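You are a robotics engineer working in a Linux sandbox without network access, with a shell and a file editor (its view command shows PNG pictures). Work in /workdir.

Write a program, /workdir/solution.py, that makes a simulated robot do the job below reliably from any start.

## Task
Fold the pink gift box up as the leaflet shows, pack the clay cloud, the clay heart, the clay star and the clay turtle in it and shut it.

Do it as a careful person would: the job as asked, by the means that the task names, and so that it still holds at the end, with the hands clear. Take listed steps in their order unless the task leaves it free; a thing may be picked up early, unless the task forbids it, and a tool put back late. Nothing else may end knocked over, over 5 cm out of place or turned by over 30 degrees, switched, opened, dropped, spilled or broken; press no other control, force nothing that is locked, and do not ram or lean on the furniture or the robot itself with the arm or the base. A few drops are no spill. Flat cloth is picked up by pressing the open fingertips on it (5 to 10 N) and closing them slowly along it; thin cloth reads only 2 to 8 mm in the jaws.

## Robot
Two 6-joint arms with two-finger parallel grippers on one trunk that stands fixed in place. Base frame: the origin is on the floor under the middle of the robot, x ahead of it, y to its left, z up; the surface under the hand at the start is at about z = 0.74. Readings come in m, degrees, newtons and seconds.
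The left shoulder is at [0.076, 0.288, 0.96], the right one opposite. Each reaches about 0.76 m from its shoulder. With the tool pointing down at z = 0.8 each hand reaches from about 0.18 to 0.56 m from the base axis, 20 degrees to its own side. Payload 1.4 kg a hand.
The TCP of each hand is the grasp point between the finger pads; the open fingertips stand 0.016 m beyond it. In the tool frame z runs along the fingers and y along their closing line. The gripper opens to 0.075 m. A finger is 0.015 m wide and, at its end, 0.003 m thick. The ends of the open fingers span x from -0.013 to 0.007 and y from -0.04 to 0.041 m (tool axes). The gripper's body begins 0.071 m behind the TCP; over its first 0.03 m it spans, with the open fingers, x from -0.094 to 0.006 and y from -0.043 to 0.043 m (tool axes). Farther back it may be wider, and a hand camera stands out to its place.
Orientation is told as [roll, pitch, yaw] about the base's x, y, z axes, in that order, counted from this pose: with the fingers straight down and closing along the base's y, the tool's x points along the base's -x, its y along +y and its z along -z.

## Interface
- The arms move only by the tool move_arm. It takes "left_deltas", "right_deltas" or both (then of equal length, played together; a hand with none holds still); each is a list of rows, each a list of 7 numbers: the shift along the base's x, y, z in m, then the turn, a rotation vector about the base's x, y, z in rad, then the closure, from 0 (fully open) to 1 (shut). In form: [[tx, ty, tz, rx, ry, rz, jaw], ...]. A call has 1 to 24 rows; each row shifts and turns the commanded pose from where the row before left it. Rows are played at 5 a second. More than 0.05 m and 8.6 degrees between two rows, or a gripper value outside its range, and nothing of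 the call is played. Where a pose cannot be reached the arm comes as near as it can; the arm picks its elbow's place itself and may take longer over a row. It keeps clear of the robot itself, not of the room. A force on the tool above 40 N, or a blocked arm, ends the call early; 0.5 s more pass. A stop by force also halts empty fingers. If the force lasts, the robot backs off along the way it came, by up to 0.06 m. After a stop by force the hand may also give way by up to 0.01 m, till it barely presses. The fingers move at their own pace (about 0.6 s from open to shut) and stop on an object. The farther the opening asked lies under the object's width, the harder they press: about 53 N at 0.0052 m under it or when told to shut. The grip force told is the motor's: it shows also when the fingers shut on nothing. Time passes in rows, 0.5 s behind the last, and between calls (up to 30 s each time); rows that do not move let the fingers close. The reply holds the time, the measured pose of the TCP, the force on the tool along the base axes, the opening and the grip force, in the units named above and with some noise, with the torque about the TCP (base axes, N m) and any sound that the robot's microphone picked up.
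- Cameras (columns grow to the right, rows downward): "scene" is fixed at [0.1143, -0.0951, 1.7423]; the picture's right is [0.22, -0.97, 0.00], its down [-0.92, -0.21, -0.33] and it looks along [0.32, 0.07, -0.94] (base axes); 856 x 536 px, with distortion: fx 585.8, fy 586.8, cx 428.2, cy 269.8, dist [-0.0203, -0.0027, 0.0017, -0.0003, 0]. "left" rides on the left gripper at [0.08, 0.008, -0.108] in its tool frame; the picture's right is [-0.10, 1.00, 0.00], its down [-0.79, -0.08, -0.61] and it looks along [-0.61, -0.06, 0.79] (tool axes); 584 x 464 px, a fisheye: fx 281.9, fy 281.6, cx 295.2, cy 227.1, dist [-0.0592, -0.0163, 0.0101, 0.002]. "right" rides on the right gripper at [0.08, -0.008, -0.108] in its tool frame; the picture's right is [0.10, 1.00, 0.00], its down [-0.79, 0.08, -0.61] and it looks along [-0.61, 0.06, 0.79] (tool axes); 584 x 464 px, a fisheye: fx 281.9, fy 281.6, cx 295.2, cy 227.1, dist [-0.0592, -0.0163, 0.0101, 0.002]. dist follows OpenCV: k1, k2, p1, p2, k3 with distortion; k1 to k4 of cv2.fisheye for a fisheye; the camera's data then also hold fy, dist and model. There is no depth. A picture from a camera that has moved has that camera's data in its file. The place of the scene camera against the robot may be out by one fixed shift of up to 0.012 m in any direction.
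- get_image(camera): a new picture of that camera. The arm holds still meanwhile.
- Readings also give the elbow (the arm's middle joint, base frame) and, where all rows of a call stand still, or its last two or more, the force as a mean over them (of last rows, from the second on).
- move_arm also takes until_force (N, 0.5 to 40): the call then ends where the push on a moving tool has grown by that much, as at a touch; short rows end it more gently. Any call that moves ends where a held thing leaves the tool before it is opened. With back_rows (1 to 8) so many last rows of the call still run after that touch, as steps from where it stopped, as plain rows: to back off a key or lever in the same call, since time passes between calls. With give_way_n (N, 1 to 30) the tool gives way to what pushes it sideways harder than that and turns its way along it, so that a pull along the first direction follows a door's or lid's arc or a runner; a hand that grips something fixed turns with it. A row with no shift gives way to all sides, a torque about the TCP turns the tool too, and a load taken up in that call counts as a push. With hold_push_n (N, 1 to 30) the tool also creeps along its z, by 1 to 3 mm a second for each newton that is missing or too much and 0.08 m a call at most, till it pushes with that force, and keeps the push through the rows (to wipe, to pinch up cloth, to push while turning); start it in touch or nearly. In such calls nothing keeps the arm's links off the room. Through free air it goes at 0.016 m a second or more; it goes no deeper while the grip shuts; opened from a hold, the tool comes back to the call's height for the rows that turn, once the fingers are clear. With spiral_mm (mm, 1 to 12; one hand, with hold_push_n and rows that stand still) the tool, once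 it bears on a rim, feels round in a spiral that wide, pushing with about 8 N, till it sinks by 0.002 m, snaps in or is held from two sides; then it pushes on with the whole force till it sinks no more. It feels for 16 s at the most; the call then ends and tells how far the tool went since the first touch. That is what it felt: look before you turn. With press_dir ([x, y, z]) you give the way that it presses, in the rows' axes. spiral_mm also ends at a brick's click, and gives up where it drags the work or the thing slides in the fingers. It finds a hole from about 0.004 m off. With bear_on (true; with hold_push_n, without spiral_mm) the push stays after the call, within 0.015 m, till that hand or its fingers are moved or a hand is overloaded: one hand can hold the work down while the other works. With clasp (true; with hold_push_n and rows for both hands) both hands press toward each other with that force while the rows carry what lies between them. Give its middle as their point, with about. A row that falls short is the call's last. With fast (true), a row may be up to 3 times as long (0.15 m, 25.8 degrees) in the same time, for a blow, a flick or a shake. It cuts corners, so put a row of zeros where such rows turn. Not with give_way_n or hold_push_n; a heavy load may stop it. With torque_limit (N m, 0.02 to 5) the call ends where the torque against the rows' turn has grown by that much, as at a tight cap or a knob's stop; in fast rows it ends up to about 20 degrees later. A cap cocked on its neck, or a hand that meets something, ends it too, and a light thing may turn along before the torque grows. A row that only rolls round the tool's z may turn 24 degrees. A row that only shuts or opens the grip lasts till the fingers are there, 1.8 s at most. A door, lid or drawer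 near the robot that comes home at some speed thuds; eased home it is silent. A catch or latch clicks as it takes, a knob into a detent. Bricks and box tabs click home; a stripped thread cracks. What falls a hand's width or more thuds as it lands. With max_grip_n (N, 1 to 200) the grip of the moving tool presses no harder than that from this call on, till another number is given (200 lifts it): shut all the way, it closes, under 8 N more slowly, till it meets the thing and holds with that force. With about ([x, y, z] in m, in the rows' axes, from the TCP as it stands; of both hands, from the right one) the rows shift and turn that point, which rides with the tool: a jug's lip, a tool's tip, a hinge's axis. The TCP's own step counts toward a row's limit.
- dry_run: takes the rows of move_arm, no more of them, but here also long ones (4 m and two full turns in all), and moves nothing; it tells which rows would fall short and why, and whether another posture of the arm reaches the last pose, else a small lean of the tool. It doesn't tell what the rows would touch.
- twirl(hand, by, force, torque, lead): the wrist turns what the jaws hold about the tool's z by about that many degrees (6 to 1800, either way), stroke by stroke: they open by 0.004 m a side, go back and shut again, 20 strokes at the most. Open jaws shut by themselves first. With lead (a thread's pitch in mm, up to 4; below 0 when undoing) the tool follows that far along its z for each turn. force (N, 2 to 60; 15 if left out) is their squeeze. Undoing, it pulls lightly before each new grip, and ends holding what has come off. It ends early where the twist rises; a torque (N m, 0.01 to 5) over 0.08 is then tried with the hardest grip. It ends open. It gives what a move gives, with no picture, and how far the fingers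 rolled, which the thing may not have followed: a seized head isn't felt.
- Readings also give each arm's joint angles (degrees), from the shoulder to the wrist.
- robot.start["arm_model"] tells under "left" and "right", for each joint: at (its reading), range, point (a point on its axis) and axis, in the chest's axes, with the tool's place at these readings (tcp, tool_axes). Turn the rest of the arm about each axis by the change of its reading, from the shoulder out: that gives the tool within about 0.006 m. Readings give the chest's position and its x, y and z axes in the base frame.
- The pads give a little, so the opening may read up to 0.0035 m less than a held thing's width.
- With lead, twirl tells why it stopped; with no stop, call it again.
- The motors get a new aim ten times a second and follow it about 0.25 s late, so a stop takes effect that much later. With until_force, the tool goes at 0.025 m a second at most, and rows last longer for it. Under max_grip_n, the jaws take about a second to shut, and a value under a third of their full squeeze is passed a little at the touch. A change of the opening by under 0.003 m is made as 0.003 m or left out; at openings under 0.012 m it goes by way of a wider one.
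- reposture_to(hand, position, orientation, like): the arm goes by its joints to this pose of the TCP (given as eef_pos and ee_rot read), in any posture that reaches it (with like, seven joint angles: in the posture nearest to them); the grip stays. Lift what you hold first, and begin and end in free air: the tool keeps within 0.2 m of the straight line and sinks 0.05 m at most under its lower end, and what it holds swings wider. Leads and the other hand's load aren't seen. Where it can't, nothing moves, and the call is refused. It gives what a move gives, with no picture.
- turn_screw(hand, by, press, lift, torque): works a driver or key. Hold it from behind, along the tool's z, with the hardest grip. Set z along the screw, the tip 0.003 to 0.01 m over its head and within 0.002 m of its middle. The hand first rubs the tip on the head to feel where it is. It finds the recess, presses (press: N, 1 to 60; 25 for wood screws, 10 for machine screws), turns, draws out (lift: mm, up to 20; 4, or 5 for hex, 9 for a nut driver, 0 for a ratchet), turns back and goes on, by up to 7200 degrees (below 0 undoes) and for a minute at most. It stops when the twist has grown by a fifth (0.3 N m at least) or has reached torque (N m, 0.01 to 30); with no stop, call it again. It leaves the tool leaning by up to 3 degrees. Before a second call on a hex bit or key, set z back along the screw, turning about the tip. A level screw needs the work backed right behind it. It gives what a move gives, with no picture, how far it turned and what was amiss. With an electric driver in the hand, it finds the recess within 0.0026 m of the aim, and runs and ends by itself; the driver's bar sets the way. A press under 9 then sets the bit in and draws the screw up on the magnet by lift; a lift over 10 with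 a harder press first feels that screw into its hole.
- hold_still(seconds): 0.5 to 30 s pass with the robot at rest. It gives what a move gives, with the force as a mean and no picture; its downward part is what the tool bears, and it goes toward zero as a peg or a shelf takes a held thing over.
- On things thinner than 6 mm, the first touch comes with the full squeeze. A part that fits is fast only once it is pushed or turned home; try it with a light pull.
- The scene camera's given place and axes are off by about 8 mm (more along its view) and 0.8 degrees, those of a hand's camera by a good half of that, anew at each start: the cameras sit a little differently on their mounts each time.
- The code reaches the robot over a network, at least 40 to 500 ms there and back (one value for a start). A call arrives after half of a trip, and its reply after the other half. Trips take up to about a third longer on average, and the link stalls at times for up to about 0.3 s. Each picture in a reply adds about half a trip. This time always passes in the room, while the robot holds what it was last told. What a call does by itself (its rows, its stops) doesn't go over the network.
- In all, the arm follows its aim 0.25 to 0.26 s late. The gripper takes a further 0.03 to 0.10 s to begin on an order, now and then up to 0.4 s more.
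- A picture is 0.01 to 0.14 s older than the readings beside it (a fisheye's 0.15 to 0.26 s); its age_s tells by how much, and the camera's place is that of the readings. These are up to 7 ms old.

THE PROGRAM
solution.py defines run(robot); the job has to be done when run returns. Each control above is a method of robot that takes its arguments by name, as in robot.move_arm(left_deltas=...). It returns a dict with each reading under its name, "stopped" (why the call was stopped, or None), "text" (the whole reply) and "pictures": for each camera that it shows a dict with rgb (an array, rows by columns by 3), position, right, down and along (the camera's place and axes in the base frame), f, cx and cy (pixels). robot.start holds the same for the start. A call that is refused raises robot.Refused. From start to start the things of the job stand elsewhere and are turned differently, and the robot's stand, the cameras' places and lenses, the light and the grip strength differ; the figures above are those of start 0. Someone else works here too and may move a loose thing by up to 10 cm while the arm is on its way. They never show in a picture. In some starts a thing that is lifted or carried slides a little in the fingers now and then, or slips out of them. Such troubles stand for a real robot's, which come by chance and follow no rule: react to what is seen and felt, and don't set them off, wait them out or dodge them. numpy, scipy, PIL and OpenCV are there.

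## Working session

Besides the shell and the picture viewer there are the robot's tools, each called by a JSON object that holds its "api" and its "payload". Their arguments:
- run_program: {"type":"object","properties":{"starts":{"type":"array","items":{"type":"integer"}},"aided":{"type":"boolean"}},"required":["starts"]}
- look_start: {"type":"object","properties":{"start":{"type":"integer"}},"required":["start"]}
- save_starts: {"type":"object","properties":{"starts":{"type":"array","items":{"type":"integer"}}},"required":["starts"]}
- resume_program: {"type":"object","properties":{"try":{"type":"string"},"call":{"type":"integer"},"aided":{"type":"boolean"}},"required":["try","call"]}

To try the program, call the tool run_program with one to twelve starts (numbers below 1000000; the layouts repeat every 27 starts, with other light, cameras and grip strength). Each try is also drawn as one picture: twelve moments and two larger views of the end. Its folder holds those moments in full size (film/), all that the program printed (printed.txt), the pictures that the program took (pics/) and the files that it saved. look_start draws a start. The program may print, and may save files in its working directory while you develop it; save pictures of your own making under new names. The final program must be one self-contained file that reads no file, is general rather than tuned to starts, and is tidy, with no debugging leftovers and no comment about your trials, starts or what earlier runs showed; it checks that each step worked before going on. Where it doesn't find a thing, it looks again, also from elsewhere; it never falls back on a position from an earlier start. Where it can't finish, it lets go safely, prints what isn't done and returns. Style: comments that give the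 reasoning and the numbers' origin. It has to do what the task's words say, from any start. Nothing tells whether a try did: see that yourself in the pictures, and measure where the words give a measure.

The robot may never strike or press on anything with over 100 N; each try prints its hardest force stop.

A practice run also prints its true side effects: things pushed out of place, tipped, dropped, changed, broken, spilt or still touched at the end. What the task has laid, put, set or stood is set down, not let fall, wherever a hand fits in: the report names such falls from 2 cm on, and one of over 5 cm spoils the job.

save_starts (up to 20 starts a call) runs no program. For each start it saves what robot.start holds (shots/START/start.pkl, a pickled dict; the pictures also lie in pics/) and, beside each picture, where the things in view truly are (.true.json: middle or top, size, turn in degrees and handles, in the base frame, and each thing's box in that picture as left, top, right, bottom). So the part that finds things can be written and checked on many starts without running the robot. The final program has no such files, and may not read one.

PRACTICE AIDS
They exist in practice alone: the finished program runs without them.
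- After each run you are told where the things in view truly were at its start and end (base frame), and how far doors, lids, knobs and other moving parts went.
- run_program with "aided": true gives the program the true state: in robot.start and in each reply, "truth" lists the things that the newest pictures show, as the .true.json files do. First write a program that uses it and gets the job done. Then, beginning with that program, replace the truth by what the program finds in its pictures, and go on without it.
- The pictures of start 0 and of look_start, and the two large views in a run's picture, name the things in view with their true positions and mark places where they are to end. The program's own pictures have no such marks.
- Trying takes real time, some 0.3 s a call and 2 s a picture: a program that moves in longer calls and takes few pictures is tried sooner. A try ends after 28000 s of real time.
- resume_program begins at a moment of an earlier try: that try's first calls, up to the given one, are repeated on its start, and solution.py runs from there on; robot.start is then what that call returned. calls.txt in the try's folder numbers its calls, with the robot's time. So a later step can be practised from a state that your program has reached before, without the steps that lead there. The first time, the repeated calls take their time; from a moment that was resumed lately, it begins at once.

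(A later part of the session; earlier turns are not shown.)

```bash
cd /workdir && cat src/a_base.py src/b_card.py
```

```text
import collections
import contextlib
import itertools

import cv2
import numpy as np
from scipy import ndimage
from scipy.spatial.distance import cdist
from scipy.spatial.transform import Rotation

# ---------------------------------------------------------------------------
# Geometry. Lengths are in m, poses are 4 x 4 matrices; most functions also
# take whole arrays of them.
# ---------------------------------------------------------------------------
AHEAD, LEFT, UP = np.eye(3)
TOOL_DOWN = np.diag([-1.0, 1.0, -1.0])  # the tool's axes at roll = pitch = yaw = 0


class Trouble(Exception):
    """A step cannot go on as planned."""


def turn(rotvec):
    return cv2.Rodrigues(np.asarray(rotvec, float))[0]


def rotvec(matrix):
    return Rotation.from_matrix(matrix).as_rotvec()


def about(axis, degrees):
    turns = Rotation.from_rotvec(np.outer(np.radians(degrees), axis))
    return turns.as_matrix().reshape(np.shape(degrees) + (3, 3))


def pose(rotation, position=(0, 0, 0)):
    out = np.zeros(np.broadcast_shapes(np.shape(rotation)[:-2], np.shape(position)[:-1]) + (4, 4))
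    out[..., :3, :3], out[..., :3, 3], out[..., 3, 3] = rotation, position, 1
    return out


def shift(vector):
    return pose(np.eye(3), vector)


def inverse(frame):
    return np.linalg.inv(frame)


def apply(frame, points):
    if np.ndim(points) == 1:
        return frame[..., :3, :3] @ points + frame[..., :3, 3]
    return points @ np.swapaxes(frame[..., :3, :3], -1, -2) + frame[..., None, :3, 3]


def hinge(point, axis, degrees):
    rotation = turn(np.radians(degrees) * np.asarray(axis))
    return pose(rotation, point - rotation @ point)


def between(a, b, share):
    return pose(turn(share * rotvec(b[:3, :3] @ a[:3, :3].T)) @ a[:3, :3],
                a[:3, 3] + share * (b[:3, 3] - a[:3, 3]))


def gap(a, b):
    """Shift and turn, in the common axes, that lead from pose a to pose b."""
    return np.concatenate([b[:3, 3] - a[:3, 3], rotvec(b[:3, :3] @ a[:3, :3].T)])


def norm(vector):
    return np.linalg.norm(vector, axis=-1)


def unit(vector):
    return np.asarray(vector, float) / norm(vector)[..., None]


def dot(a, b):
    return (a * b).sum(-1)


def sincos(degrees):
    return np.sin(np.radians(degrees)), np.cos(np.radians(degrees))


class Chain:
    """One arm: a yaw joint, three pitch joints in one upright plane, a wrist yaw and a roll."""
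    REAL = [0, 1, 3, 4, 5, 6]  # the third of the seven readings belongs to no joint

    def __init__(self, model, chest):
        at = np.radians(model["at"])[self.REAL]
        points = np.array(model["point"])[self.REAL] + chest
        self.low, self.high = np.radians(model["range"])[self.REAL].T
        self.foot = points[0] * [1, 1, 0]
        # The axes of the last two joints meet in the wrist's centre.
        axes = unit(np.array(model["axis"])[self.REAL])
        wrist = points[4] + axes[4] * ((points[5] - points[4]) @ axes[4])
        self.wrist = np.array(model["tool_axes"]) @ (wrist - chest - model["tcp"])
        # Places in the arm's plane are complex numbers: outward + i * upward.
        flat = [(p - self.foot) @ (np.cross(axes[1], UP) + 1j * UP) for p in (*points[1:4], wrist)]
        self.shoulder = flat[0]
        self.links = np.diff(flat) * np.exp(1j * np.cumsum(at[1:4]))

    def forward(self, joints):
        """The tool's pose; shoulder, elbow, wrist joint and wrist centre; the joints' axes."""
        sin, cos = np.sin(joints)[..., None], np.cos(joints)[..., None]
        out = cos[..., 0, :] * AHEAD + sin[..., 0, :] * LEFT
        across = cos[..., 0, :] * LEFT - sin[..., 0, :] * AHEAD
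        pitches = np.exp(-1j * np.cumsum(joints[..., 1:4], -1))
        flat = self.shoulder + (self.links * pitches) @ np.triu(np.ones((3, 4)), 1)
        points = self.foot + flat.real[..., None] * out[..., None, :] + flat.imag[..., None] * UP
        fifth = pitches[..., 2:].real * out + pitches[..., 2:].imag * UP
        straight = pitches[..., 2:].real * UP - pitches[..., 2:].imag * out
        z = straight * sin[..., 4, :] + across * cos[..., 4, :]
        side = straight * cos[..., 4, :] - across * sin[..., 4, :]
        rotation = np.stack([cos[..., 5, :] * fifth - sin[..., 5, :] * side,
                             -sin[..., 5, :] * fifth - cos[..., 5, :] * side, z], -1)
        tool = pose(rotation, points[..., 3, :] - rotation @ self.wrist)
        return tool, points, np.stack([UP + 0 * z, across, across, across, fifth, z], -2)

    def solve(self, tool):
        """The joints for a pose, and the degrees that the elbow has to spare before it is straight."""
        wrist = apply(tool, self.wrist) - self.foot
        yaw = np.arctan2(wrist[..., 1], wrist[..., 0])
        level = (tool[..., 0, :3] + 1j * tool[..., 1, :3]) * np.exp(-1j * yaw)[..., None]
        out, across, up = level.real, level.imag, tool[..., 2, :3]  # of the tool's three axes
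        pitch = np.pi - np.arctan2(out[..., 2], -up[..., 2])
        fifth = np.cos(pitch)[..., None] * out - np.sin(pitch)[..., None] * up  # in tool axes
        span = norm(wrist[..., :2]) + 1j * wrist[..., 2] - self.links[2] * np.exp(-1j * pitch) - self.shoulder
        upper, lower = np.abs(self.links[:2])
        cosine = (abs(span) ** 2 - upper ** 2 - lower ** 2) / (2 * upper * lower)
        bend = np.arccos(np.clip(cosine, -1, 1))
        rise = np.angle(span) + np.angle(upper + lower * np.exp(1j * bend))
        second = np.angle(self.links[0]) - rise
        third = np.angle(self.links[1]) - (rise - bend) - second
        joints = np.stack([yaw, second, third, pitch - second - third, np.arccos(np.clip(across[..., 2], -1, 1)),
                           np.arctan2(-fifth[..., 1], fifth[..., 0])], -1)
        return joints, np.degrees(2 * (0.97 - cosine))

    def jacobian(self, joints, point):
        """How a point of the tool moves with each joint (6 x 3); times a force, the motors' torques."""
        _, points, axes = self.forward(joints)
        return np.cross(axes, point - np.array([self.foot, *points, points[3]]))


class View:
    """One picture with its lens; frame is the camera's pose as told."""

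    def __init__(self, picture):
        self.rgb = picture["rgb"]
        axes = np.array([picture["right"], picture["down"], picture["along"]], float).T
        self.frame = pose(Rotation.from_matrix(axes).as_matrix(), picture["position"])
        self.focal = np.array([picture["f"], picture.get("fy", picture["f"])])
        self.centre = np.array([picture["cx"], picture["cy"]])
        self.fisheye = picture.get("model") == "fisheye"
        self.dist = np.append(picture.get("dist", []), np.zeros(5))[:5]

    def project(self, points):
        """Pixels of points given in the camera's axes."""
        k = self.dist
        xy, z = points[..., :2], points[..., 2]
        if self.fisheye:
            r = np.maximum(np.hypot(xy[..., 0], xy[..., 1]), 1e-9)
            t = np.minimum(np.arctan2(r, z), 1.5)
            s = t * t
            flat = xy * (t * (1 + s * (k[0] + s * (k[1] + s * (k[2] + s * k[3])))) / r)[..., None]
        else:
            a, b = np.moveaxis(np.clip(xy / np.maximum(z, 1e-3)[..., None], -1.8, 1.8), -1, 0)
            s = a * a + b * b
            radial = 1 + s * (k[0] + s * (k[1] + s * k[4]))
            flat = np.stack([a * radial + 2 * k[2] * a * b + k[3] * (s + 2 * a * a),
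                             b * radial + k[2] * (s + 2 * b * b) + 2 * k[3] * a * b], -1)
        return flat * self.focal + self.centre

    def rays(self, pixels):
        """Unit rays, in the camera's axes, through these pixels."""
        flat = ((np.asarray(pixels, float) - self.centre) / self.focal).reshape(-1, 1, 2)
        if self.fisheye:
            flat = cv2.fisheye.undistortPoints(flat, np.eye(3), self.dist[:4])
        else:
            flat = cv2.undistortPoints(flat, np.eye(3), self.dist)
        return unit(np.column_stack([flat[:, 0], np.ones(len(flat))]))


# ---------------------------------------------------------------------------
# The card. Its own axes: origin on the table under the middle of the box's
# floor, x toward the lid, y to the left, z up. The cut is given in mm, as
# measured on rectified pictures of the flat blank.
# ---------------------------------------------------------------------------
TABLE = 0.74
CARD = 0.0028  # thickness


def mirrored(half):
    return half + [(x, -y) for x, y in half[::-1]]


def cut():
    """Each panel: parent, the middle of its crease, the way it lies from there, outline."""
    panels = {
        "floor": (None, (0, 0), (1, 0), mirrored([(81.5, 76.5), (-81.5, 76.5)])),
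        "front": ("floor", (-81.5, 0), (-1, 0), mirrored([(-81.5, 77.7), (-132.5, 77.7)])),
        "rim": ("front", (-132.5, 0), (-1, 0), mirrored([(-132.5, 73.5), (-139.5, 73.5)])),
        "inner": ("rim", (-139.5, 0), (-1, 0), mirrored(
            [(-139.5, 73.5), (-187.8, 70.5), (-187.8, 59), (-190.6, 57.5), (-190.6, 25.5), (-187.8, 24)])),
        "back": ("floor", (81.5, 0), (1, 0), mirrored([(132.5, 77.7), (81.5, 77.7)])),
        "lid": ("back", (132.5, 0), (1, 0), mirrored([(286, 73), (132.5, 73)])),
        "flap": ("lid", (286, 0), (1, 0), mirrored([(329.5, 56), (286, 67)])),
    }
    for name, s in (("left", 1), ("right", -1)):
        def side(outline):
            return [(x, s * y) for x, y in outline][::s]
        panels[name + " side"] = ("floor", (0, s * 76.5), (0, s), side(
            [(79, 76.5), (79, 127.8), (-79, 127.8), (-79, 76.5)]))
        panels[name + " front ear"] = (name + " side", (-78, s * 102.5), (-1, 0), side(
            [(-79, 79), (-79, 126), (-118, 126), (-137.5, 116), (-137.5, 79)]))
        panels[name + " back ear"] = (name + " side", (78, s * 102.5), (1, 0), side(
            [(136.5, 80), (136.5, 116), (117, 126), (79, 126), (79, 80)]))
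        panels[name + " wing"] = ("lid", (209, s * 71.8), (0, s), side(
            [(278.8, 73), (263.7, 115.2), (187, 115), (172, 109), (158, 100), (145, 88), (139, 73)]))
    return panels


class Panel:
    def __init__(self, parent, crease, outward, outline):
        self.parent = parent
        self.crease = np.array([crease[0] / 1000, crease[1] / 1000, CARD / 2])
        self.outward = np.array([*outward, 0.0])
        self.axis = np.cross(self.outward, UP)  # a positive angle folds the panel up
        # Crease axes: x outward, y along the crease, z to the box's inside.
        self.axes = pose(np.column_stack([self.outward, -self.axis, UP]), self.crease)
        self.outline = np.array(outline) / 1000  # anticlockwise
        # The convex hull as eight half planes (normal, offset); some come twice.
        hull = cv2.convexHull(self.outline.astype("float32"))[:, 0].astype(float)
        normals = unit((np.roll(hull, -1, 0) - hull)[:, ::-1] * [1, -1])
        self.bounds = np.resize(np.column_stack([normals, dot(normals, hull)]), (8, 3))
        rim = np.vstack([np.linspace(a, b, 1 + int(norm(b - a) / 0.03), endpoint=False)
                         for a, b in zip(hull, np.roll(hull, -1, 0))])
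        self.rim = np.column_stack([rim, np.zeros(len(rim))])

    def holds(self, points):
        """Which of these points of the flat blank lie on this panel."""
        x, y = points[..., 0, None], points[..., 1, None]
        (ax, ay), (bx, by) = self.outline.T, np.roll(self.outline, -1, 0).T
        crossed = ((ay > y) != (by > y)) & (x < ax + (y - ay) * (bx - ax) / (by - ay + 1e-12))
        return crossed.sum(-1) % 2 == 1


PANELS = {name: Panel(*data) for name, data in cut().items()}
NAMES = list(PANELS)
FOLDS = NAMES[1:]
BOUNDS = np.array([panel.bounds.T for panel in PANELS.values()])


def outlines():
    """Points along the cut edges and creases: panel number, place, outward normal, and whether it is a cut edge."""
    found = []
    for number, panel in enumerate(PANELS.values()):
        for a, b in zip(panel.outline, np.roll(panel.outline, -1, 0)):
            count, normal = round(norm(b - a) / 0.007), unit([b[1] - a[1], a[0] - b[0]])
            for point in np.linspace(a, b, 2 * count + 1)[1::2]:
                is_cut = not any(other.holds(point + 0.0008 * normal) for other in PANELS.values())
                if is_cut or panel.parent and PANELS[panel.parent].holds(point + 0.0008 * normal):
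                    found.append((number, [*point, 0], [*normal, 0], is_cut))
    return map(np.array, zip(*found))


EDGE_PANEL, EDGE_POINT, EDGE_NORMAL, EDGE_CUT = outlines()


def place_at(x, y, heading):
    return pose(about(UP, heading), np.stack(np.broadcast_arrays(x, y, TABLE), -1))


def flat_place(frame):
    return np.array([*frame[:2, 3], np.degrees(np.arctan2(frame[1, 0], frame[0, 0]))])


def kept(deepest):
    """The angle at which a crease rests after it was held for some seconds at this angle.

    Measured: it is elastic for 13 degrees, and springs back by half a degree more for each degree it keeps.
    """
    return max(0.0, (deepest - 13) / 1.52)


class Card:
    """The floor's pose and every crease's angle in degrees."""

    def __init__(self, frame, angles=None):
        self.frame = frame
        self.angles = dict.fromkeys(FOLDS, 0.0) | (angles or {})
        self.frames = {"floor": frame}  # for each panel, from the flat blank to where it now is
        for name in FOLDS:
            panel = PANELS[name]
            self.frames[name] = self.frames[panel.parent] @ hinge(panel.crease, panel.axis, self.angles[name])
        self.onto = np.array(list(self.frames.values()))
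        self.into = inverse(self.onto)

    def bent(self, angles):
        return Card(self.frame, self.angles | angles)

    def at(self, frame):
        return Card(frame, self.angles)

    def toward(self, other, share):
        return Card(between(self.frame, other.frame, share),
                    {name: angle + share * (other.angles[name] - angle) for name, angle in self.angles.items()})

    def axes(self, name):
        """The crease axes of a panel as they have turned with it."""
        return self.frames[name] @ PANELS[name].axes

    def rims(self):
        return np.vstack([apply(self.frames[name], panel.rim) for name, panel in PANELS.items()])

    def clearance(self, balls, ignore=()):
        """How far these balls (x, y, z, radius) are from the card."""
        heeded = [name not in ignore for name in NAMES]
        local = apply(self.into[heeded], balls[:, :3])
        beside = (local[..., :2] @ BOUNDS[heeded, :2] - BOUNDS[heeded, 2:]).max(-1, initial=0)
        over = np.maximum(np.abs(local[..., 2] - CARD / 2) - CARD / 2, 0)
        return (np.hypot(beside, over) - balls[:, 3]).min(initial=1)

    def ranges(self, eye, points):
        """For the rays from the eye to these points: at what share of the way they first meet the card."""
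        start, ends = apply(self.into, eye)[:, None], apply(self.into, points)
        shares = (CARD / 2 - start[..., 2]) / (ends[..., 2] - start[..., 2] + 1e-12)
        met = start[..., :2] + shares[..., None] * (ends - start)[..., :2]
        inside = (met @ BOUNDS[:, :2] - BOUNDS[:, 2:]).max(-1) < 0.001
        return np.where(inside & (shares > 0), shares, np.inf).min(0)
```

```bash
cd /workdir && cat src/c_arm.py
```

```text
# ---------------------------------------------------------------------------
# The arms
# ---------------------------------------------------------------------------
OPEN = 0.075
TIP = np.array([0.0, 0.0, 0.016])  # between the fingers' ends, in tool axes
GAINS = np.array([80, 80, 80, 10, 10, 10.0])  # N m per rad by which a joint yields
LAG = np.radians([0.3, 0.55, 0.55, 0.4, 0.42, 0.38])  # how far friction keeps a joint behind
STAND = (0.18, 0.93)  # the plate that the arms stand on ends at this x and lies under this z
# The parts of a hand that stick out most, as balls: camera, the body's corners, motor, wrist, fingertips.
BULK = np.array([(0.085, 0, -0.112, 0.022), *[(x, y, -0.086, 0.016) for x in (-0.08, -0.008) for y in (-0.028, 0.028)],
                 (-0.044, 0, -0.14, 0.034), (-0.044, 0, -0.185, 0.042), (0, 0, -0.02, 0.01)])


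def hand_balls(opening, tool=np.eye(4)):
    """The gripper as balls (x, y, z, radius)."""
    balls = []
    for depth in (0.001, 0.012, 0.026, 0.042, 0.06, 0.076):
        # A finger is a pyramid: its back slants by 45 degrees, its outer face by 16.
        radius = 0.0015 + 0.145 * depth
        for x in np.linspace(0.006 - radius, radius - 0.009 - depth, 2 + int(depth / 0.018)):
            balls += [(x, s * (opening / 2 + radius), TIP[2] - depth, radius) for s in (1, -1)]
    balls += [(x, y, -0.086, 0.016) for x in (-0.08, -0.056, -0.032, -0.008) for y in (-0.028, 0, 0.028)]
    balls += [(-0.044, 0, z, 0.034) for z in (-0.115, -0.14, -0.166)]  # the motor
    balls += [(x, 0, -0.115, 0.01) for x in (0, 0.02, 0.04, 0.06)] + [BULK[0]]  # the camera on its stalk
    return moved(np.array(balls), tool)


def moved(balls, frame):
    return np.column_stack([apply(frame, balls[:, :3]), balls[:, 3]])


def apart(balls, others):
    return (cdist(balls[:, :3], others[:, :3]) - balls[:, 3:] - others[:, 3]).min(initial=1)


def from_stand(points):
    return np.maximum(points[..., 0] - STAND[0], points[..., 2] - STAND[1])


def backed(tool, distance):
    return tool @ shift([0, 0, -distance])


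class Aim:
    """A pose of the tool, the force that a point of it is to put on the world there, and the jaws' opening."""

    def __init__(self, tool, force=(0, 0, 0), point=TIP, opening=None):
        self.tool, self.force, self.point = tool, np.array(force, float), np.array(point, float)
        self.opening = opening

    def toward(self, other, share):
        opening = None if other.opening is None else self.opening + share * (other.opening - self.opening)
        return Aim(between(self.tool, other.tool, share), self.force + share * (other.force - self.force),
                   other.point, opening)

    def within(self, frame):
        """This aim, which was given in the axes of a frame."""
        return Aim(frame @ self.tool, frame[:3, :3] @ self.force, self.point, self.opening)

    def pushing(self, force):
        return Aim(self.tool, force, self.point, self.opening)


class Arm:
    def __init__(self, name, start):
        self.name = name
        self.side = 1 if name == "left" else -1
        self.chain = Chain(start["arm_model"][name], np.array(start["chest position"]))
        self.offsets = np.zeros(6)  # true joints minus read joints
        self.trim = np.zeros(6)  # what the command needs besides, as learnt from the readings
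        self.note(start)
        self.mount = inverse(self.reading) @ View(start["pictures"][name]).frame
        self.wanted_opening = OPEN
        self.restart(self.reading)
        self.doubts = []

    def note(self, reply):
        angles = Rotation.from_euler("xyz", reply[self.name + "_ee_rot"], degrees=True)
        self.reading = pose(angles.as_matrix() @ TOOL_DOWN, reply[self.name + "_eef_pos"])
        self.joints = self.chain.solve(self.reading)[0]
        self.opening = reply[self.name + "_opening"]

    def restart(self, command):
        """After a stop, the next rows count from about this pose."""
        self.command = command
        self.goal = self.loaded = self.joints
        self.way = np.zeros(6)
        self.force, self.point = np.zeros(3), TIP
        self.doubts = [1, 1, 1 / 2, 1 / 3]

    def rebase(self):
        """In free air the tool is where it was sent. That shows it if the robot has cut rows short unnoticed."""
        miss = gap(self.chain.forward(self.goal)[0], self.reading)
        if norm(miss * [1, 1, 1, 0.2, 0.2, 0.2]) > 0.011:
            self.doubts = [1, 1 / 2, 1 / 3]
        if self.doubts:
            miss *= self.doubts.pop(0)
            self.command = pose(turn(miss[3:]) @ self.command[:3, :3], self.command[:3, 3] + miss[:3])

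    @property
    def tool(self):
        return self.chain.forward(self.joints + self.offsets)[0]

    @property
    def aim(self):
        return Aim(self.chain.forward(self.goal + self.offsets)[0], self.force, self.point, self.wanted_opening)

    def solve(self, tool):
        """True joints for a pose, and the degrees to spare; the robot limits the joints as it reads them."""
        joints, spare = self.chain.solve(tool)
        read = joints - self.offsets
        room = np.minimum(np.minimum(joints, read) - self.chain.low, self.chain.high - np.maximum(joints, read))
        return joints, np.minimum(spare, np.degrees(room.min(-1)))

    def spare(self, tool):
        return self.solve(tool)[1]

    def bearing(self, aim):
        """The joints to ask for: beyond the aim by what they yield under its force."""
        joints = self.chain.solve(aim.tool)[0]
        return joints - self.offsets + self.chain.jacobian(joints, apply(aim.tool, aim.point)) @ aim.force / GAINS

    def command_for(self, aim):
        """The pose to ask for next. It is ahead by what the joints' friction takes."""
        self.goal, self.force, self.point = self.chain.solve(aim.tool)[0] - self.offsets, aim.force, aim.point
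        if aim.opening is not None:
            self.wanted_opening = aim.opening
        loaded = self.bearing(aim)
        self.way = np.clip(self.way + (loaded - self.loaded) / np.radians(0.25), -1, 1)
        self.loaded = loaded
        return self.chain.forward(np.clip(loaded + self.trim + LAG * self.way, self.chain.low, self.chain.high))[0]

    def balls(self, joints=None, hand=None):
        """The whole arm as balls, at these true joints or where it was sent."""
        tool, (shoulder, elbow, wrist, centre), _ = self.chain.forward(
            self.goal + self.offsets if joints is None else joints)
        links = np.vstack([np.linspace(shoulder, elbow, 5)[2:], np.linspace(elbow, wrist, 6)[1:],
                           (wrist + centre) / 2])
        return np.vstack([moved(hand_balls(self.wanted_opening) if hand is None else hand, tool),
                          np.column_stack([links, np.full(len(links), 0.042)])])


def route(arm, end, clearance, margin=0.02):
    """Joint waypoints to the end; near its ends a route may be as tight as they are."""
    chain, start = arm.chain, arm.goal + arm.offsets
    ends = [(joints, clearance(joints)) for joints in (start, end)]
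    levers = np.array([0.45, 0.45, 0.4, 0.25, 0.2, 0.12])  # m of the hand's way for each rad

    def length(*path):
        return norm(np.diff(path, axis=0) * levers).sum()

    def free(a, b):
        count = int(length(a, b) / 0.012) + 1
        for share in sorted(np.arange(1, count + 1) / count, key=lambda share: abs(share - 0.5)):
            joints = a + share * (b - a)
            if clearance(joints) < min(margin, *(tight - 0.002 + 0.15 * length(joints, q) for q, tight in ends)):
                return False
        return True

    def exits(joints):
        """The pose itself, and places straight back from it or above it that can be had freely."""
        tool = chain.forward(joints)[0]
        found = [[joints]]
        for way in (UP, -tool[:3, 2]):
            path = [joints]
            for distance in (0.02, 0.05, 0.09, 0.14):
                farther, spare = arm.solve(shift(way * distance) @ tool)
                if spare < 3 or not free(path[-1], farther):
                    break
                path = path + [farther]
                found.append(path)
        return found

    outs, ins = exits(start), [path[::-1] for path in exits(end)]
    for out, back in sorted(itertools.product(outs, ins), key=lambda pair: length(*pair[0], *pair[1])):
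        if free(out[-1], back[0]):
            return out + back
    # Else trees grow from both ends till they meet.
    chance = np.random.default_rng(0)
    for attempt in range(500):
        out, back = outs[chance.integers(len(outs))], ins[chance.integers(len(ins))]
        via = out[-1] + chance.random() * (back[0] - out[-1]) + chance.normal(size=6) * (0.03 + attempt / 6000) / levers
        if (via < chain.low).any() or (via > chain.high).any() or arm.spare(chain.forward(via)[0]) < 5 \
                or clearance(via) < margin:
            continue
        out, back = min(outs, key=lambda path: length(path[-1], via)), min(ins, key=lambda path: length(via, path[0]))
        there, onward = free(out[-1], via), free(via, back[0])
        outs += [out + [via]] * there
        ins += [[via] + back] * onward
        if there and onward:
            path, shorter = out + [via] + back, [start]
            while len(path) > 1:
                path = path[next((n for n in range(len(path) - 1, 1, -1) if free(path[0], path[n])), 1):]
                shorter.append(path[0])
            return shorter
    if margin > 0.006:
        return route(arm, end, clearance, margin / 2)
    raise Trouble(f"no free way for the {arm.name} arm")


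class Rig:
    """Both arms, moved by aims in the true base frame."""

    def __init__(self, robot):
        self.robot = robot
        self.left, self.right = self.arms = Arm("left", robot.start), Arm("right", robot.start)
        self.heard = ""

    def other(self, arm):
        return self.right if arm is self.left else self.left

    def move(self, paths, step=0.012, rest=0, **options):
        """Takes each arm through its aims, in step with the other; step is the way per row in m."""
        paths = {arm: aims if isinstance(aims, list) else [aims] for arm, aims in paths.items()}
        for arm, aims in paths.items():
            if arm.spare(np.array([aim.tool for aim in aims])).min() < -3:
                raise Trouble(f"the {arm.name} hand cannot reach that far")
        rows = {arm: [] for arm in paths}
        for number in range(max(map(len, paths.values()))):
            legs = {arm: (arm.aim, aims[min(number, len(aims) - 1)]) for arm, aims in paths.items()}
            count = 1 + int(max(max(norm(gap(a.tool, b.tool) * [1, 1, 1, 0.15, 0.15, 0.15]) / step,
                                    norm(b.force - a.force) / 8) for a, b in legs.values()))
            for share in np.arange(1, count + 1) / count:
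                self.add_rows(rows, {arm: arm.command_for(a.toward(b, share)) for arm, (a, b) in legs.items()})
        for _ in range(rest):
            self.add_rows(rows, {arm: arm.command for arm in paths})
        self.play(rows, options)

    @staticmethod
    def add_rows(rows, commands):
        """Rows are kept as pairs of the pose that they start from and their seven numbers."""
        deltas = {arm: gap(arm.command, command) for arm, command in commands.items()}
        # A row may be 0.05 m and 0.15 rad long.
        count = 1 + int(max(max(norm(d[:3]) / 0.049, norm(d[3:]) / 0.148) for d in deltas.values()))
        for arm, delta in deltas.items():
            row = [*map(float, delta / count), float(np.clip(1 - arm.wanted_opening / OPEN, 0, 1))]
            rows[arm] += [(between(arm.command, commands[arm], n / count), row) for n in range(count)]
            arm.command = commands[arm]

    def play(self, rows, options):
        total = len(next(iter(rows.values())))
        size = -(-total // -(-total // 24))
        for first in range(0, total, size):
            try:
                reply = self.robot.move_arm(
                    **{arm.name + "_deltas": [row for _, row in rows[arm][first:first + size]] for arm in rows}, **options)
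                why, played = reply["stopped"] or next((key for key in reply if "out of reach" in key), None), first + size
            except self.robot.Refused as refusal:
                reply, why, played = self.robot.hold_still(seconds=0.5), str(refusal), first
            self.note(reply)
            if why:
                for arm in self.arms if reply["stopped"] else rows:
                    arm.restart(arm.reading if reply["stopped"] else rows[arm][played][0] if played < total else arm.command)
                raise Trouble(why)

    def note(self, reply):
        self.heard += reply.get("heard") or ""
        for arm in self.arms:
            arm.note(reply)

    def wait(self, seconds):
        self.note(self.robot.hold_still(seconds=seconds))

    def settle(self, arm, within=0.0015):
        """In free air: brings the fingertips nearer to their aim than friction left them."""
        for _ in range(3):
            if norm(apply(arm.tool, TIP) - apply(arm.aim.tool, TIP)) < within:
                return
            miss = np.clip(arm.goal - arm.joints, -0.02, 0.02)
            way = np.where(np.abs(miss) > np.radians(0.15), np.sign(miss), arm.way)
            # A joint that turns back gets only part of what friction may take, so that it does not overshoot.
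            arm.way, arm.trim = way, np.clip(arm.trim + miss - 0.5 * LAG * (way - arm.way), -0.03, 0.03)
            self.move({arm: arm.aim}, rest=1)

    def jaws(self, arm, opening, **options):
        arm.wanted_opening = opening
        self.move({arm: arm.aim}, rest=3, **options)

    def loosely(self, arm, aims, **options):
        """A move in which card slides between the fingers. The robot stops at that as at a lost load; then go on."""
        other = self.other(arm)
        paths, hold = {arm: aims}, other.aim
        for left in (2, 1, 0):
            try:
                return self.move(paths, **options)
            except Trouble as trouble:
                if "left the tool" not in str(trouble) or not left:
                    raise
                paths = {arm: aims[-1] if isinstance(aims, list) else aims, other: hold}

    def steer(self, arm, aim, force, most=13.0):
        """Takes a fingertip to its aim against a load, by pushing harder while it lags; gives the force it took."""
        for _ in range(3):
            self.loosely(arm, aim.pushing(force), step=0.008)
            place = apply(aim.tool, aim.point)
            miss = place - apply(arm.tool, aim.point)
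            if norm(miss) < 0.002:
                break
            levers = arm.chain.jacobian(arm.joints + arm.offsets, place)
            force = force + 0.7 * np.linalg.solve(levers.T / GAINS @ levers, miss)
            force *= min(1, most / norm(force))
        return force
```

```bash
cd /workdir && cat src/e_work.py
```

```text
# ---------------------------------------------------------------------------
# Choosing how and where to do a piece of work, and bringing the card there
# ---------------------------------------------------------------------------
HOVER = 0.045  # a hand comes in from this far behind its grip
SIDES = ("left side", "right side")
AROUND = 0.045  # opening of jaws that go round a panel


def places_around(frame):
    """A grid of places (x, y, heading) where both hands reach the box's floor, and the index of this frame in it."""
    axes = []
    for here, low, high in zip(frame[:2, 3], (0.29, -0.17), (0.55, 0.13)):
        axes.append(here + 0.02 * np.arange(min(0, np.ceil((low - here) / 0.02)), max(0, (high - here) // 0.02) + 1))
    axes.append(flat_place(frame)[2] + np.arange(-150, 151, 10))
    index = tuple(np.abs(axis - here).argmin() for axis, here in zip(axes, flat_place(frame)))
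    return np.stack(np.meshgrid(*axes, indexing="ij"), -1), index


def flood(free, start):
    """How many steps lead from the start to each free node of a grid."""
    steps = np.full(free.shape, np.inf)
    steps[start] = 0
    while True:
        farther = np.where(free, np.minimum(steps, ndimage.minimum_filter(steps, 3, mode="nearest") + 1), steps)
        if (farther == steps).all():
            return steps
        steps = farther


def pinch(name, along, out, slant, flip):
    """A grip on a panel, in the axes of the flat blank, so far along its crease and out from it.

    The hand comes from the panel's free end, slanted toward the crease's y; flip tells on which side its camera is.
    """
    sin, cos = sincos(slant)
    x, z = flip * np.array([-sin, cos, 0]), -np.array([cos, sin, 0])
    return PANELS[name].axes @ pose(np.column_stack([x, np.cross(z, x), z]), [out, along, 0]) @ shift(-TIP)


def upright(tip, yaw, lean=0.0, toward=None):
    """Fingers down at a point; they lean to the camera's side, or toward a given heading."""
    toward = yaw + 180 if toward is None else toward
    tilt = about(UP, toward) @ about(LEFT, lean) @ about(UP, yaw - toward)
    return pose(tilt @ TOOL_DOWN, tip) @ shift(-TIP)


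def parking(arm):
    """Out of the card's and the other hand's way."""
    return upright([0.25, 0.32 * arm.side, 0.95], 10 * arm.side, 5)


class Way:
    """One way for one hand to take part in a piece of work: its poses, in the axes of the card's place."""

    def __init__(self, arm, tools, shapes, opening=0.003, touches=(), cost=0.0, **details):
        self.arm, self.shapes, self.touches, self.cost = arm, shapes, touches, cost
        self.tools = np.broadcast_to(tools, (len(shapes), 4, 4))
        self.openings = np.broadcast_to(opening, len(shapes))
        self.wall = None
        self.loads = []  # aims with the forces that the hand will use, where these are large
        self.__dict__.update(details)


Plan = collections.namedtuple("Plan", "score way helper frame node slides")


class Worker(Sight):
    """Margins are shares of what is ample: 1 is all that one could wish, 0 is touch or the end of reach."""

    def __init__(self, robot):
        super().__init__(robot)
        self.locked = False  # whether the inner wall's tabs have clicked into the floor
        self.chance = np.random.default_rng(0)
        self.fickle = 0.0  # how much chance there is in a choice; more after a failure

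    def figure_balls(self, but=None):
        return np.array([(*figure.place, figure.radius) for name, figure in self.figures.items()
                         if name != but and name not in self.taken]).reshape(-1, 4)

    def margin(self, arm, tools):
        """Of reach, and of room toward stand, leaflet, wall and table."""
        margin = np.atleast_1d(arm.spare(tools) / 15)
        good = margin > 0
        places, radii = apply(np.reshape(tools, margin.shape + (4, 4))[good], BULK[:, :3]), BULK[:, 3]
        margin[good] = np.min([margin[good], (from_stand(places) - radii).min(-1) / 0.025,
                               (self.from_room(places) - radii).min(-1) / 0.04,
                               (places[..., 2] - radii - TABLE)[:, :-1].min(-1) / 0.015], 0)
        return np.minimum(margin, 1)

    def card_margin(self, shapes, frames):
        """How clear the card, in these shapes, is of leaflet, figures and stand in each of these places."""
        rims = np.vstack([shape.rims() for shape in shapes])
        outline = rims[cv2.convexHull(rims[:, :2].astype("float32"), returnPoints=False)[:, 0]]
        outline = np.linspace(outline, np.roll(outline, 1, 0), 4, endpoint=False).reshape(-1, 3)
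        points = apply(frames, outline)
        margin = np.minimum(self.from_room(points).min(-1), points[..., 0].min(-1) - 0.1) / 0.02
        if rims[:, 2].max() > 0.12:
            margin = np.minimum(margin, apply(frames, rims[rims[:, 2] > 0.12])[..., 0].min(-1) / 0.02 - STAND[0] / 0.02)
        for *place, radius in self.figure_balls():
            local = apply(inverse(frames), np.array(place))
            margin = np.minimum(margin, (cdist(local[:, :2], rims[:, :2]).min(1) - radius) / 0.02)
        return np.minimum(margin, 1)

    def own_margin(self, way):
        """Of the hand toward the card. Fingertips have to come near it, so they count as thinner."""
        margin = 1.0
        for tool, shape, opening in zip(way.tools, way.shapes, way.openings):
            hand = hand_balls(opening)
            hand[:, 3] -= np.interp(hand[:, 2], [-0.045, -0.015], [0, 0.009])
            margin = min(margin, shape.clearance(moved(hand, tool), way.touches) / 0.012)
        return margin

    def margins(self, way, frames):
        margin = np.full(len(frames), self.own_margin(way))
        for tool in np.unique(way.tools, axis=0):
            good = margin > 0
            if good.any():
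                margin[good] = np.minimum(margin[good], self.margin(way.arm, frames[good] @ tool))
        return margin

    def joint_margin(self, ways, shapes, frame):
        """Of whole arms toward each other, the card and the figures."""
        margin = 1
        for number, shape in enumerate(shapes):
            # A way with one pose keeps it; one with fewer poses than there are shapes has left by then.
            arms = [way.arm.balls(way.arm.solve(frame @ way.tools[number % len(way.tools)])[0],
                                  hand_balls(way.openings[number % len(way.tools)]))
                    for way in ways if not 1 < len(way.tools) <= number]
            for balls in arms:
                # Fingers are meant to come near the card; their roots may lie against it.
                stout = moved(balls[balls[:, 3] > 0.0095], inverse(frame))
                stout[:, 3] -= 0.009 * (stout[:, 3] < 0.013)
                margin = min(margin, shape.clearance(stout) / 0.012, apart(balls, self.figure_balls()) / 0.01)
            if len(arms) == 2:
                margin = min(margin, (apart(*arms) - 0.01) / 0.04)
        for way, aim in [(way, aim.within(frame)) for way in ways for aim in way.loads if margin > 0]:
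            # An arm counts as blocked when it is 0.115 m from the pose asked for, as it may be under a load.
            yielded = gap(aim.tool, way.arm.chain.forward(way.arm.bearing(aim) + way.arm.offsets)[0])
            margin = min(margin, (0.11 - norm(yielded[:3])) / 0.03)
        if all(way.loads for way in ways) and margin > 0:
            # The robot keeps the poses that are asked for apart, and under a load these lie far beyond the true ones.
            for aims in itertools.product(ways[0].loads, ways[1].loads[:1]):
                arms = [way.arm.balls(way.arm.bearing(aim.within(frame)) + way.arm.offsets, hand_balls(way.openings[0]))
                        for way, aim in zip(ways, aims)]
                margin = min(margin, apart(*arms) / 0.08)
        return margin

    def robot_allows(self, ways, frame):
        """The robot keeps its arms farther apart than their shapes need, and goes by the poses asked for; ask it."""
        aims = [way.loads or [Aim(tool) for tool in way.tools] for way in ways]
        count = len(aims[0]) if ways[1].loads or len(aims[1]) == 1 else min(map(len, aims))
        rows = {}
        for way, some in zip(ways, aims):
            arm = way.arm
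            tools = [arm.command] + [arm.chain.forward(arm.bearing(aim.within(frame)))[0]
                                     for aim in [Aim(way.tools[0])] + [some[n if len(some) >= count else 0] for n in range(count)]]
            rows[arm.name + "_deltas"] = [[*map(float, gap(a, b)), 0.5] for a, b in zip(tools, tools[1:])]
        try:
            text = self.robot.dry_run(**rows)["text"]
        except self.robot.Refused:
            return True
        return "other arm" not in text or "(row 1:" in text

    def slides(self, grips):
        """For each of these grips that can be had now: in how many steps it slides the card to each place."""
        shape, (places, here) = self.shape(), places_around(self.card.frame)
        frames = place_at(*np.moveaxis(places, -1, 0))
        room = self.card_margin([shape], frames.reshape(-1, 4, 4)).reshape(places.shape[:3])
        roomy = room >= min(0.3, room[here] - 0.1)
        found = []
        for way in grips:
            tools = [way.tools[0], backed(way.tools[0], HOVER)]
            taking = Way(way.arm, tools, [shape] * 2, 0.036, way.touches)
            if way.cost == 0 or min(self.margins(taking, frames[here][None])[0],
                                    self.joint_margin([taking], taking.shapes, frames[here])) > 0.2:
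                reach = np.full(room.shape, -np.inf)
                reach[roomy] = self.margin(way.arm, frames[roomy] @ way.tools[0])
                found.append((way, flood(reach >= min(0.3, reach[here] - 0.1), here), reach))
        return found

    def choose(self, ways, helps=(), slides=()):
        """The best of these ways, the best help by the other hand, and the best place that the card can be slid to."""
        places, here = places_around(self.card.frame)
        steps = np.min([flood(np.zeros(places.shape[:3], bool), here)] + [slide[1] for slide in slides], 0)
        nodes = np.argwhere(steps < np.inf)
        frames = place_at(*places[tuple(nodes.T)].T)
        room = self.card_margin([s for way in ways[:1] + ways[-1:] for s in way.shapes], frames) if slides else np.ones(1)
        nodes, frames, room = nodes[room > 0], frames[room > 0], room[room > 0]
        # Sliding the card far costs time and is a risk; so is a new grip.
        away = norm(nodes - here)
        toll = 0.018 * away + 0.04 * (away > 0) + self.fickle * self.chance.random(len(nodes))

        def rated(candidates):
            found = [(way, np.minimum(room, self.margins(way, frames))) for way in candidates]
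            return [(way, margin, way.cost + self.fickle * self.chance.random())
                    for way, margin in found if margin.max(initial=0) > 0]

        options = []
        helpers = rated(helps) if helps else [(None, room, 0)]
        for (way, first, cost), (helper, second, more) in itertools.product(rated(ways), helpers):
            if helper is None or helper.arm is not way.arm:
                margin = np.minimum(first, second)
                best = np.argmax(np.where(margin > 0, margin - toll, -9))
                if margin[best] > 0:
                    options.append((margin[best], toll[best] + cost + more, way, helper, best))
        checked = []
        for margin, cost, way, helper, best in sorted(options, key=lambda option: option[1] - option[0])[:1200]:
            if sum(plan.score >= margin - cost for plan in checked) >= 12:
                break
            margin = min(margin, self.joint_margin([way, helper] if helper else [way], way.shapes, frames[best]))
            if margin > 0:
                checked.append(Plan(margin - cost, way, helper, frames[best], tuple(nodes[best]), slides))
        for plan in sorted(checked, key=lambda plan: -plan.score)[:40]:
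            if plan.helper is None or self.robot_allows([plan.way, plan.helper], plan.frame):
                return plan
        raise Trouble("no way to reach it")

    @staticmethod
    def best_of(planner, choices):
        plans = []
        for choice in choices:
            with contextlib.suppress(Trouble):
                plans.append(planner(choice))
        if not plans:
            raise Trouble("no way to reach it")
        return max(plans, key=lambda plan: plan.score)

    def shape(self):
        """The card as it is, in the axes of its place."""
        return Card(np.eye(4), self.card.angles)

    def wall_grips(self, walls, shapes=None, arms=None):
        """Ways to hold the card by a standing wall; the present one is the cheapest."""
        shapes = shapes or [self.shape()]
        grips = []
        for arm, wall, along, slant, flip in itertools.product(
                arms or self.arms, walls, (-0.025, 0.025), (-42, -28, -12, 12, 28, 42), (1, -1)):
            if flip * slant > -20:
                grips.append((arm, wall, pinch(wall, along, 0.026, slant, flip), 0.15))
        if self.holder and self.holder.wall in walls and self.holder.arm in (arms or self.arms):
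            grips.append((self.holder.arm, self.holder.wall, self.holder.grip, 0))
        return [Way(arm, [shape.frames[wall] @ grip for shape in shapes], shapes, 0.009 if wall == "front" else 0.003,
                    [wall] + ["rim", "inner", "left front ear", "right front ear"] * (wall == "front"),
                    cost, wall=wall, grip=grip) for arm, wall, grip, cost in grips]

    def any_slides(self):
        walls = ["front"] * self.locked + [name for name in SIDES if self.card.angles[name] > 45]
        return self.slides(self.wall_grips(walls))

    def travel(self, arm, tool, opening=None, load=(), card=None):
        """Through free air, by the joints, to a pose in the base frame; load is what the hand holds, as balls."""
        end, spare = arm.solve(tool)
        if spare < 0:
            raise Trouble(f"the {arm.name} hand cannot reach that far")
        if opening is not None:
            arm.wanted_opening = opening
        hand = np.vstack([hand_balls(arm.wanted_opening), *load])
        other, figures, card = self.other(arm).balls(), self.figure_balls(), card or self.card

        def clearance(joints):
            balls = arm.balls(joints, hand)
            places, radii = balls[:, :3], balls[:, 3]
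            stand = np.where(places[:, 2] - radii < 1.0, from_stand(places), 1)  # the upper arm rises from it
            fixed = np.min([places[:, 2] - TABLE, stand, self.from_room(places) - 0.005], 0) - radii
            return min(fixed.min(), apart(balls, figures),
                       apart(balls, other) - 0.03, card.clearance(balls) if card else 1)

        if clearance(end) < -0.025:
            raise Trouble(f"there is no room for the {arm.name} hand")
        path, arm.trim = [arm.goal + arm.offsets], np.zeros(6)
        for joints in route(arm, end, clearance)[1:]:
            count = 1 + int(np.abs((joints - path[-1]) / [0.08, 0.08, 0.09, 0.11, 0.11, 0.13]).max())
            path += list(np.linspace(path[-1], joints, count + 1)[1:])
        self.move({arm: [Aim(tool) for tool in arm.chain.forward(np.array(path[1:]))[0]]}, step=0.045, rest=1)
        arm.rebase()

    def park(self, *arms):
        for arm in arms:
            if norm(gap(arm.aim.tool, parking(arm))[:3]) > 0.03:
                self.travel(arm, parking(arm))

    def on_card(self, aim):
        return (aim if isinstance(aim, Aim) else Aim(aim)).within(self.card.frame)

    def hover(self, arm, tool, opening):
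        """Goes to a pose in the card's axes and looks; follows the card if it proves to be elsewhere."""
        for _ in range(3):
            self.travel(arm, self.card.frame @ tool, opening)
            self.look(arm)
            if norm(gap(arm.tool, self.card.frame @ tool)[:3]) < 0.02:
                return
        raise Trouble("the card is not where it was seen")

    def clamp(self, arm, aim=None):
        """Shuts the jaws on card. Empty they read 0, on one ply 2.3 mm."""
        arm.wanted_opening = 0
        self.move({arm: aim or arm.aim}, step=0.004, rest=4, max_grip_n=50)
        self.check_grip(arm)

    @staticmethod
    def check_grip(arm):
        if not 0.001 < arm.opening < 0.013:
            raise Trouble(f"the {arm.name} hand has no hold of the card")

    def open_and_leave(self, arm):
        self.move({arm: Aim(arm.aim.tool, opening=arm.wanted_opening)})
        self.jaws(arm, np.clip(arm.opening + 0.014, 0.03, OPEN))
        tools = [backed(arm.aim.tool, distance) for distance in (0.015, 0.03, HOVER)]
        self.move({arm: [Aim(tool) for tool in tools if arm.spare(tool) > 0] or arm.aim}, step=0.015)

    def let_go(self):
        if self.holder:
            arm, self.holder = self.holder.arm, None
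            self.open_and_leave(arm)
            self.believe(self.card)

    def take(self, way):
        if not (self.holder and self.holder.arm is way.arm and np.array_equal(self.holder.grip, way.grip)):
            self.let_go()
            self.park(self.other(way.arm))
            self.hover(way.arm, backed(self.shape().frames[way.wall] @ way.grip, HOVER), 0.036)
            self.move({way.arm: Aim(self.card.frames[way.wall] @ way.grip)})
            self.settle(way.arm, 0.003)
            self.clamp(way.arm)
            self.holder = way

    def bring(self, plan):
        """Slides the card to the plan's place by a wall, if it is not there; then the helper takes its wall."""
        places, here = places_around(self.card.frame)
        if plan.node != here:
            def toll(slide):
                way, steps, reach = slide
                keeps = plan.helper and plan.helper.wall == way.wall and plan.helper.arm is way.arm \
                    and np.array_equal(plan.helper.grip, way.grip)
                return 0.02 * steps[plan.node] + way.cost - 0.15 * bool(keeps) - 0.5 * min(reach[here], reach[plan.node])

            way, steps, _ = min((slide for slide in plan.slides if slide[1][plan.node] < np.inf), key=toll)
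            path = [plan.node]
            while steps[path[0]] > 0:
                # Back through the flood, as near to the straight line as it allows.
                count, node = steps[path[0]], np.array(path[0])
                before = [other for other in np.argwhere(steps == count - 1) if np.abs(other - node).max() == 1]
                path.insert(0, tuple(min(before, key=lambda other: norm(
                    other - here - (plan.node - np.array(here)) * (count - 1) / steps[plan.node]))))
            self.take(way)
            self.park(self.other(way.arm))
            held = inverse(self.card.frame) @ way.arm.aim.tool
            self.move({way.arm: [Aim(place_at(*places[node]) @ held) for node in path[1:]]}, step=0.02, rest=1)
            self.believe(self.card.at(plan.frame), 0.008)
            self.check_grip(way.arm)
        if plan.helper and plan.helper.wall:
            self.take(plan.helper)

    def presses(self, spots, shapes, newtons):
        """Ways to hold the card down with shut fingertips."""
        flat = [name for name in NAMES if all(shape.frames[name][2, 2] > 0.99 for shape in shapes)]
        leans = [(0, 0)] + list(itertools.product((12, 24), range(0, 360, 45)))
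        tools = [(upright([*spot, 0.005], yaw, lean, toward), lean)
                 for spot, yaw, (lean, toward) in itertools.product(spots, range(0, 360, 45), leans)]
        return [Way(arm, tool, shapes, 0, flat, lean / 300, loads=[Aim(tool, -newtons * UP)])
                for arm in self.arms for tool, lean in tools]

    def press(self, way):
        self.hover(way.arm, backed(way.tools[0], 0.025), 0)
        self.move({way.arm: [self.on_card(way.tools[0]), self.on_card(way.loads[-1])]}, step=0.007)

    def lift_off(self, arm):
        self.move({arm: [Aim(arm.aim.tool), Aim(backed(arm.aim.tool, 0.025))]})
```

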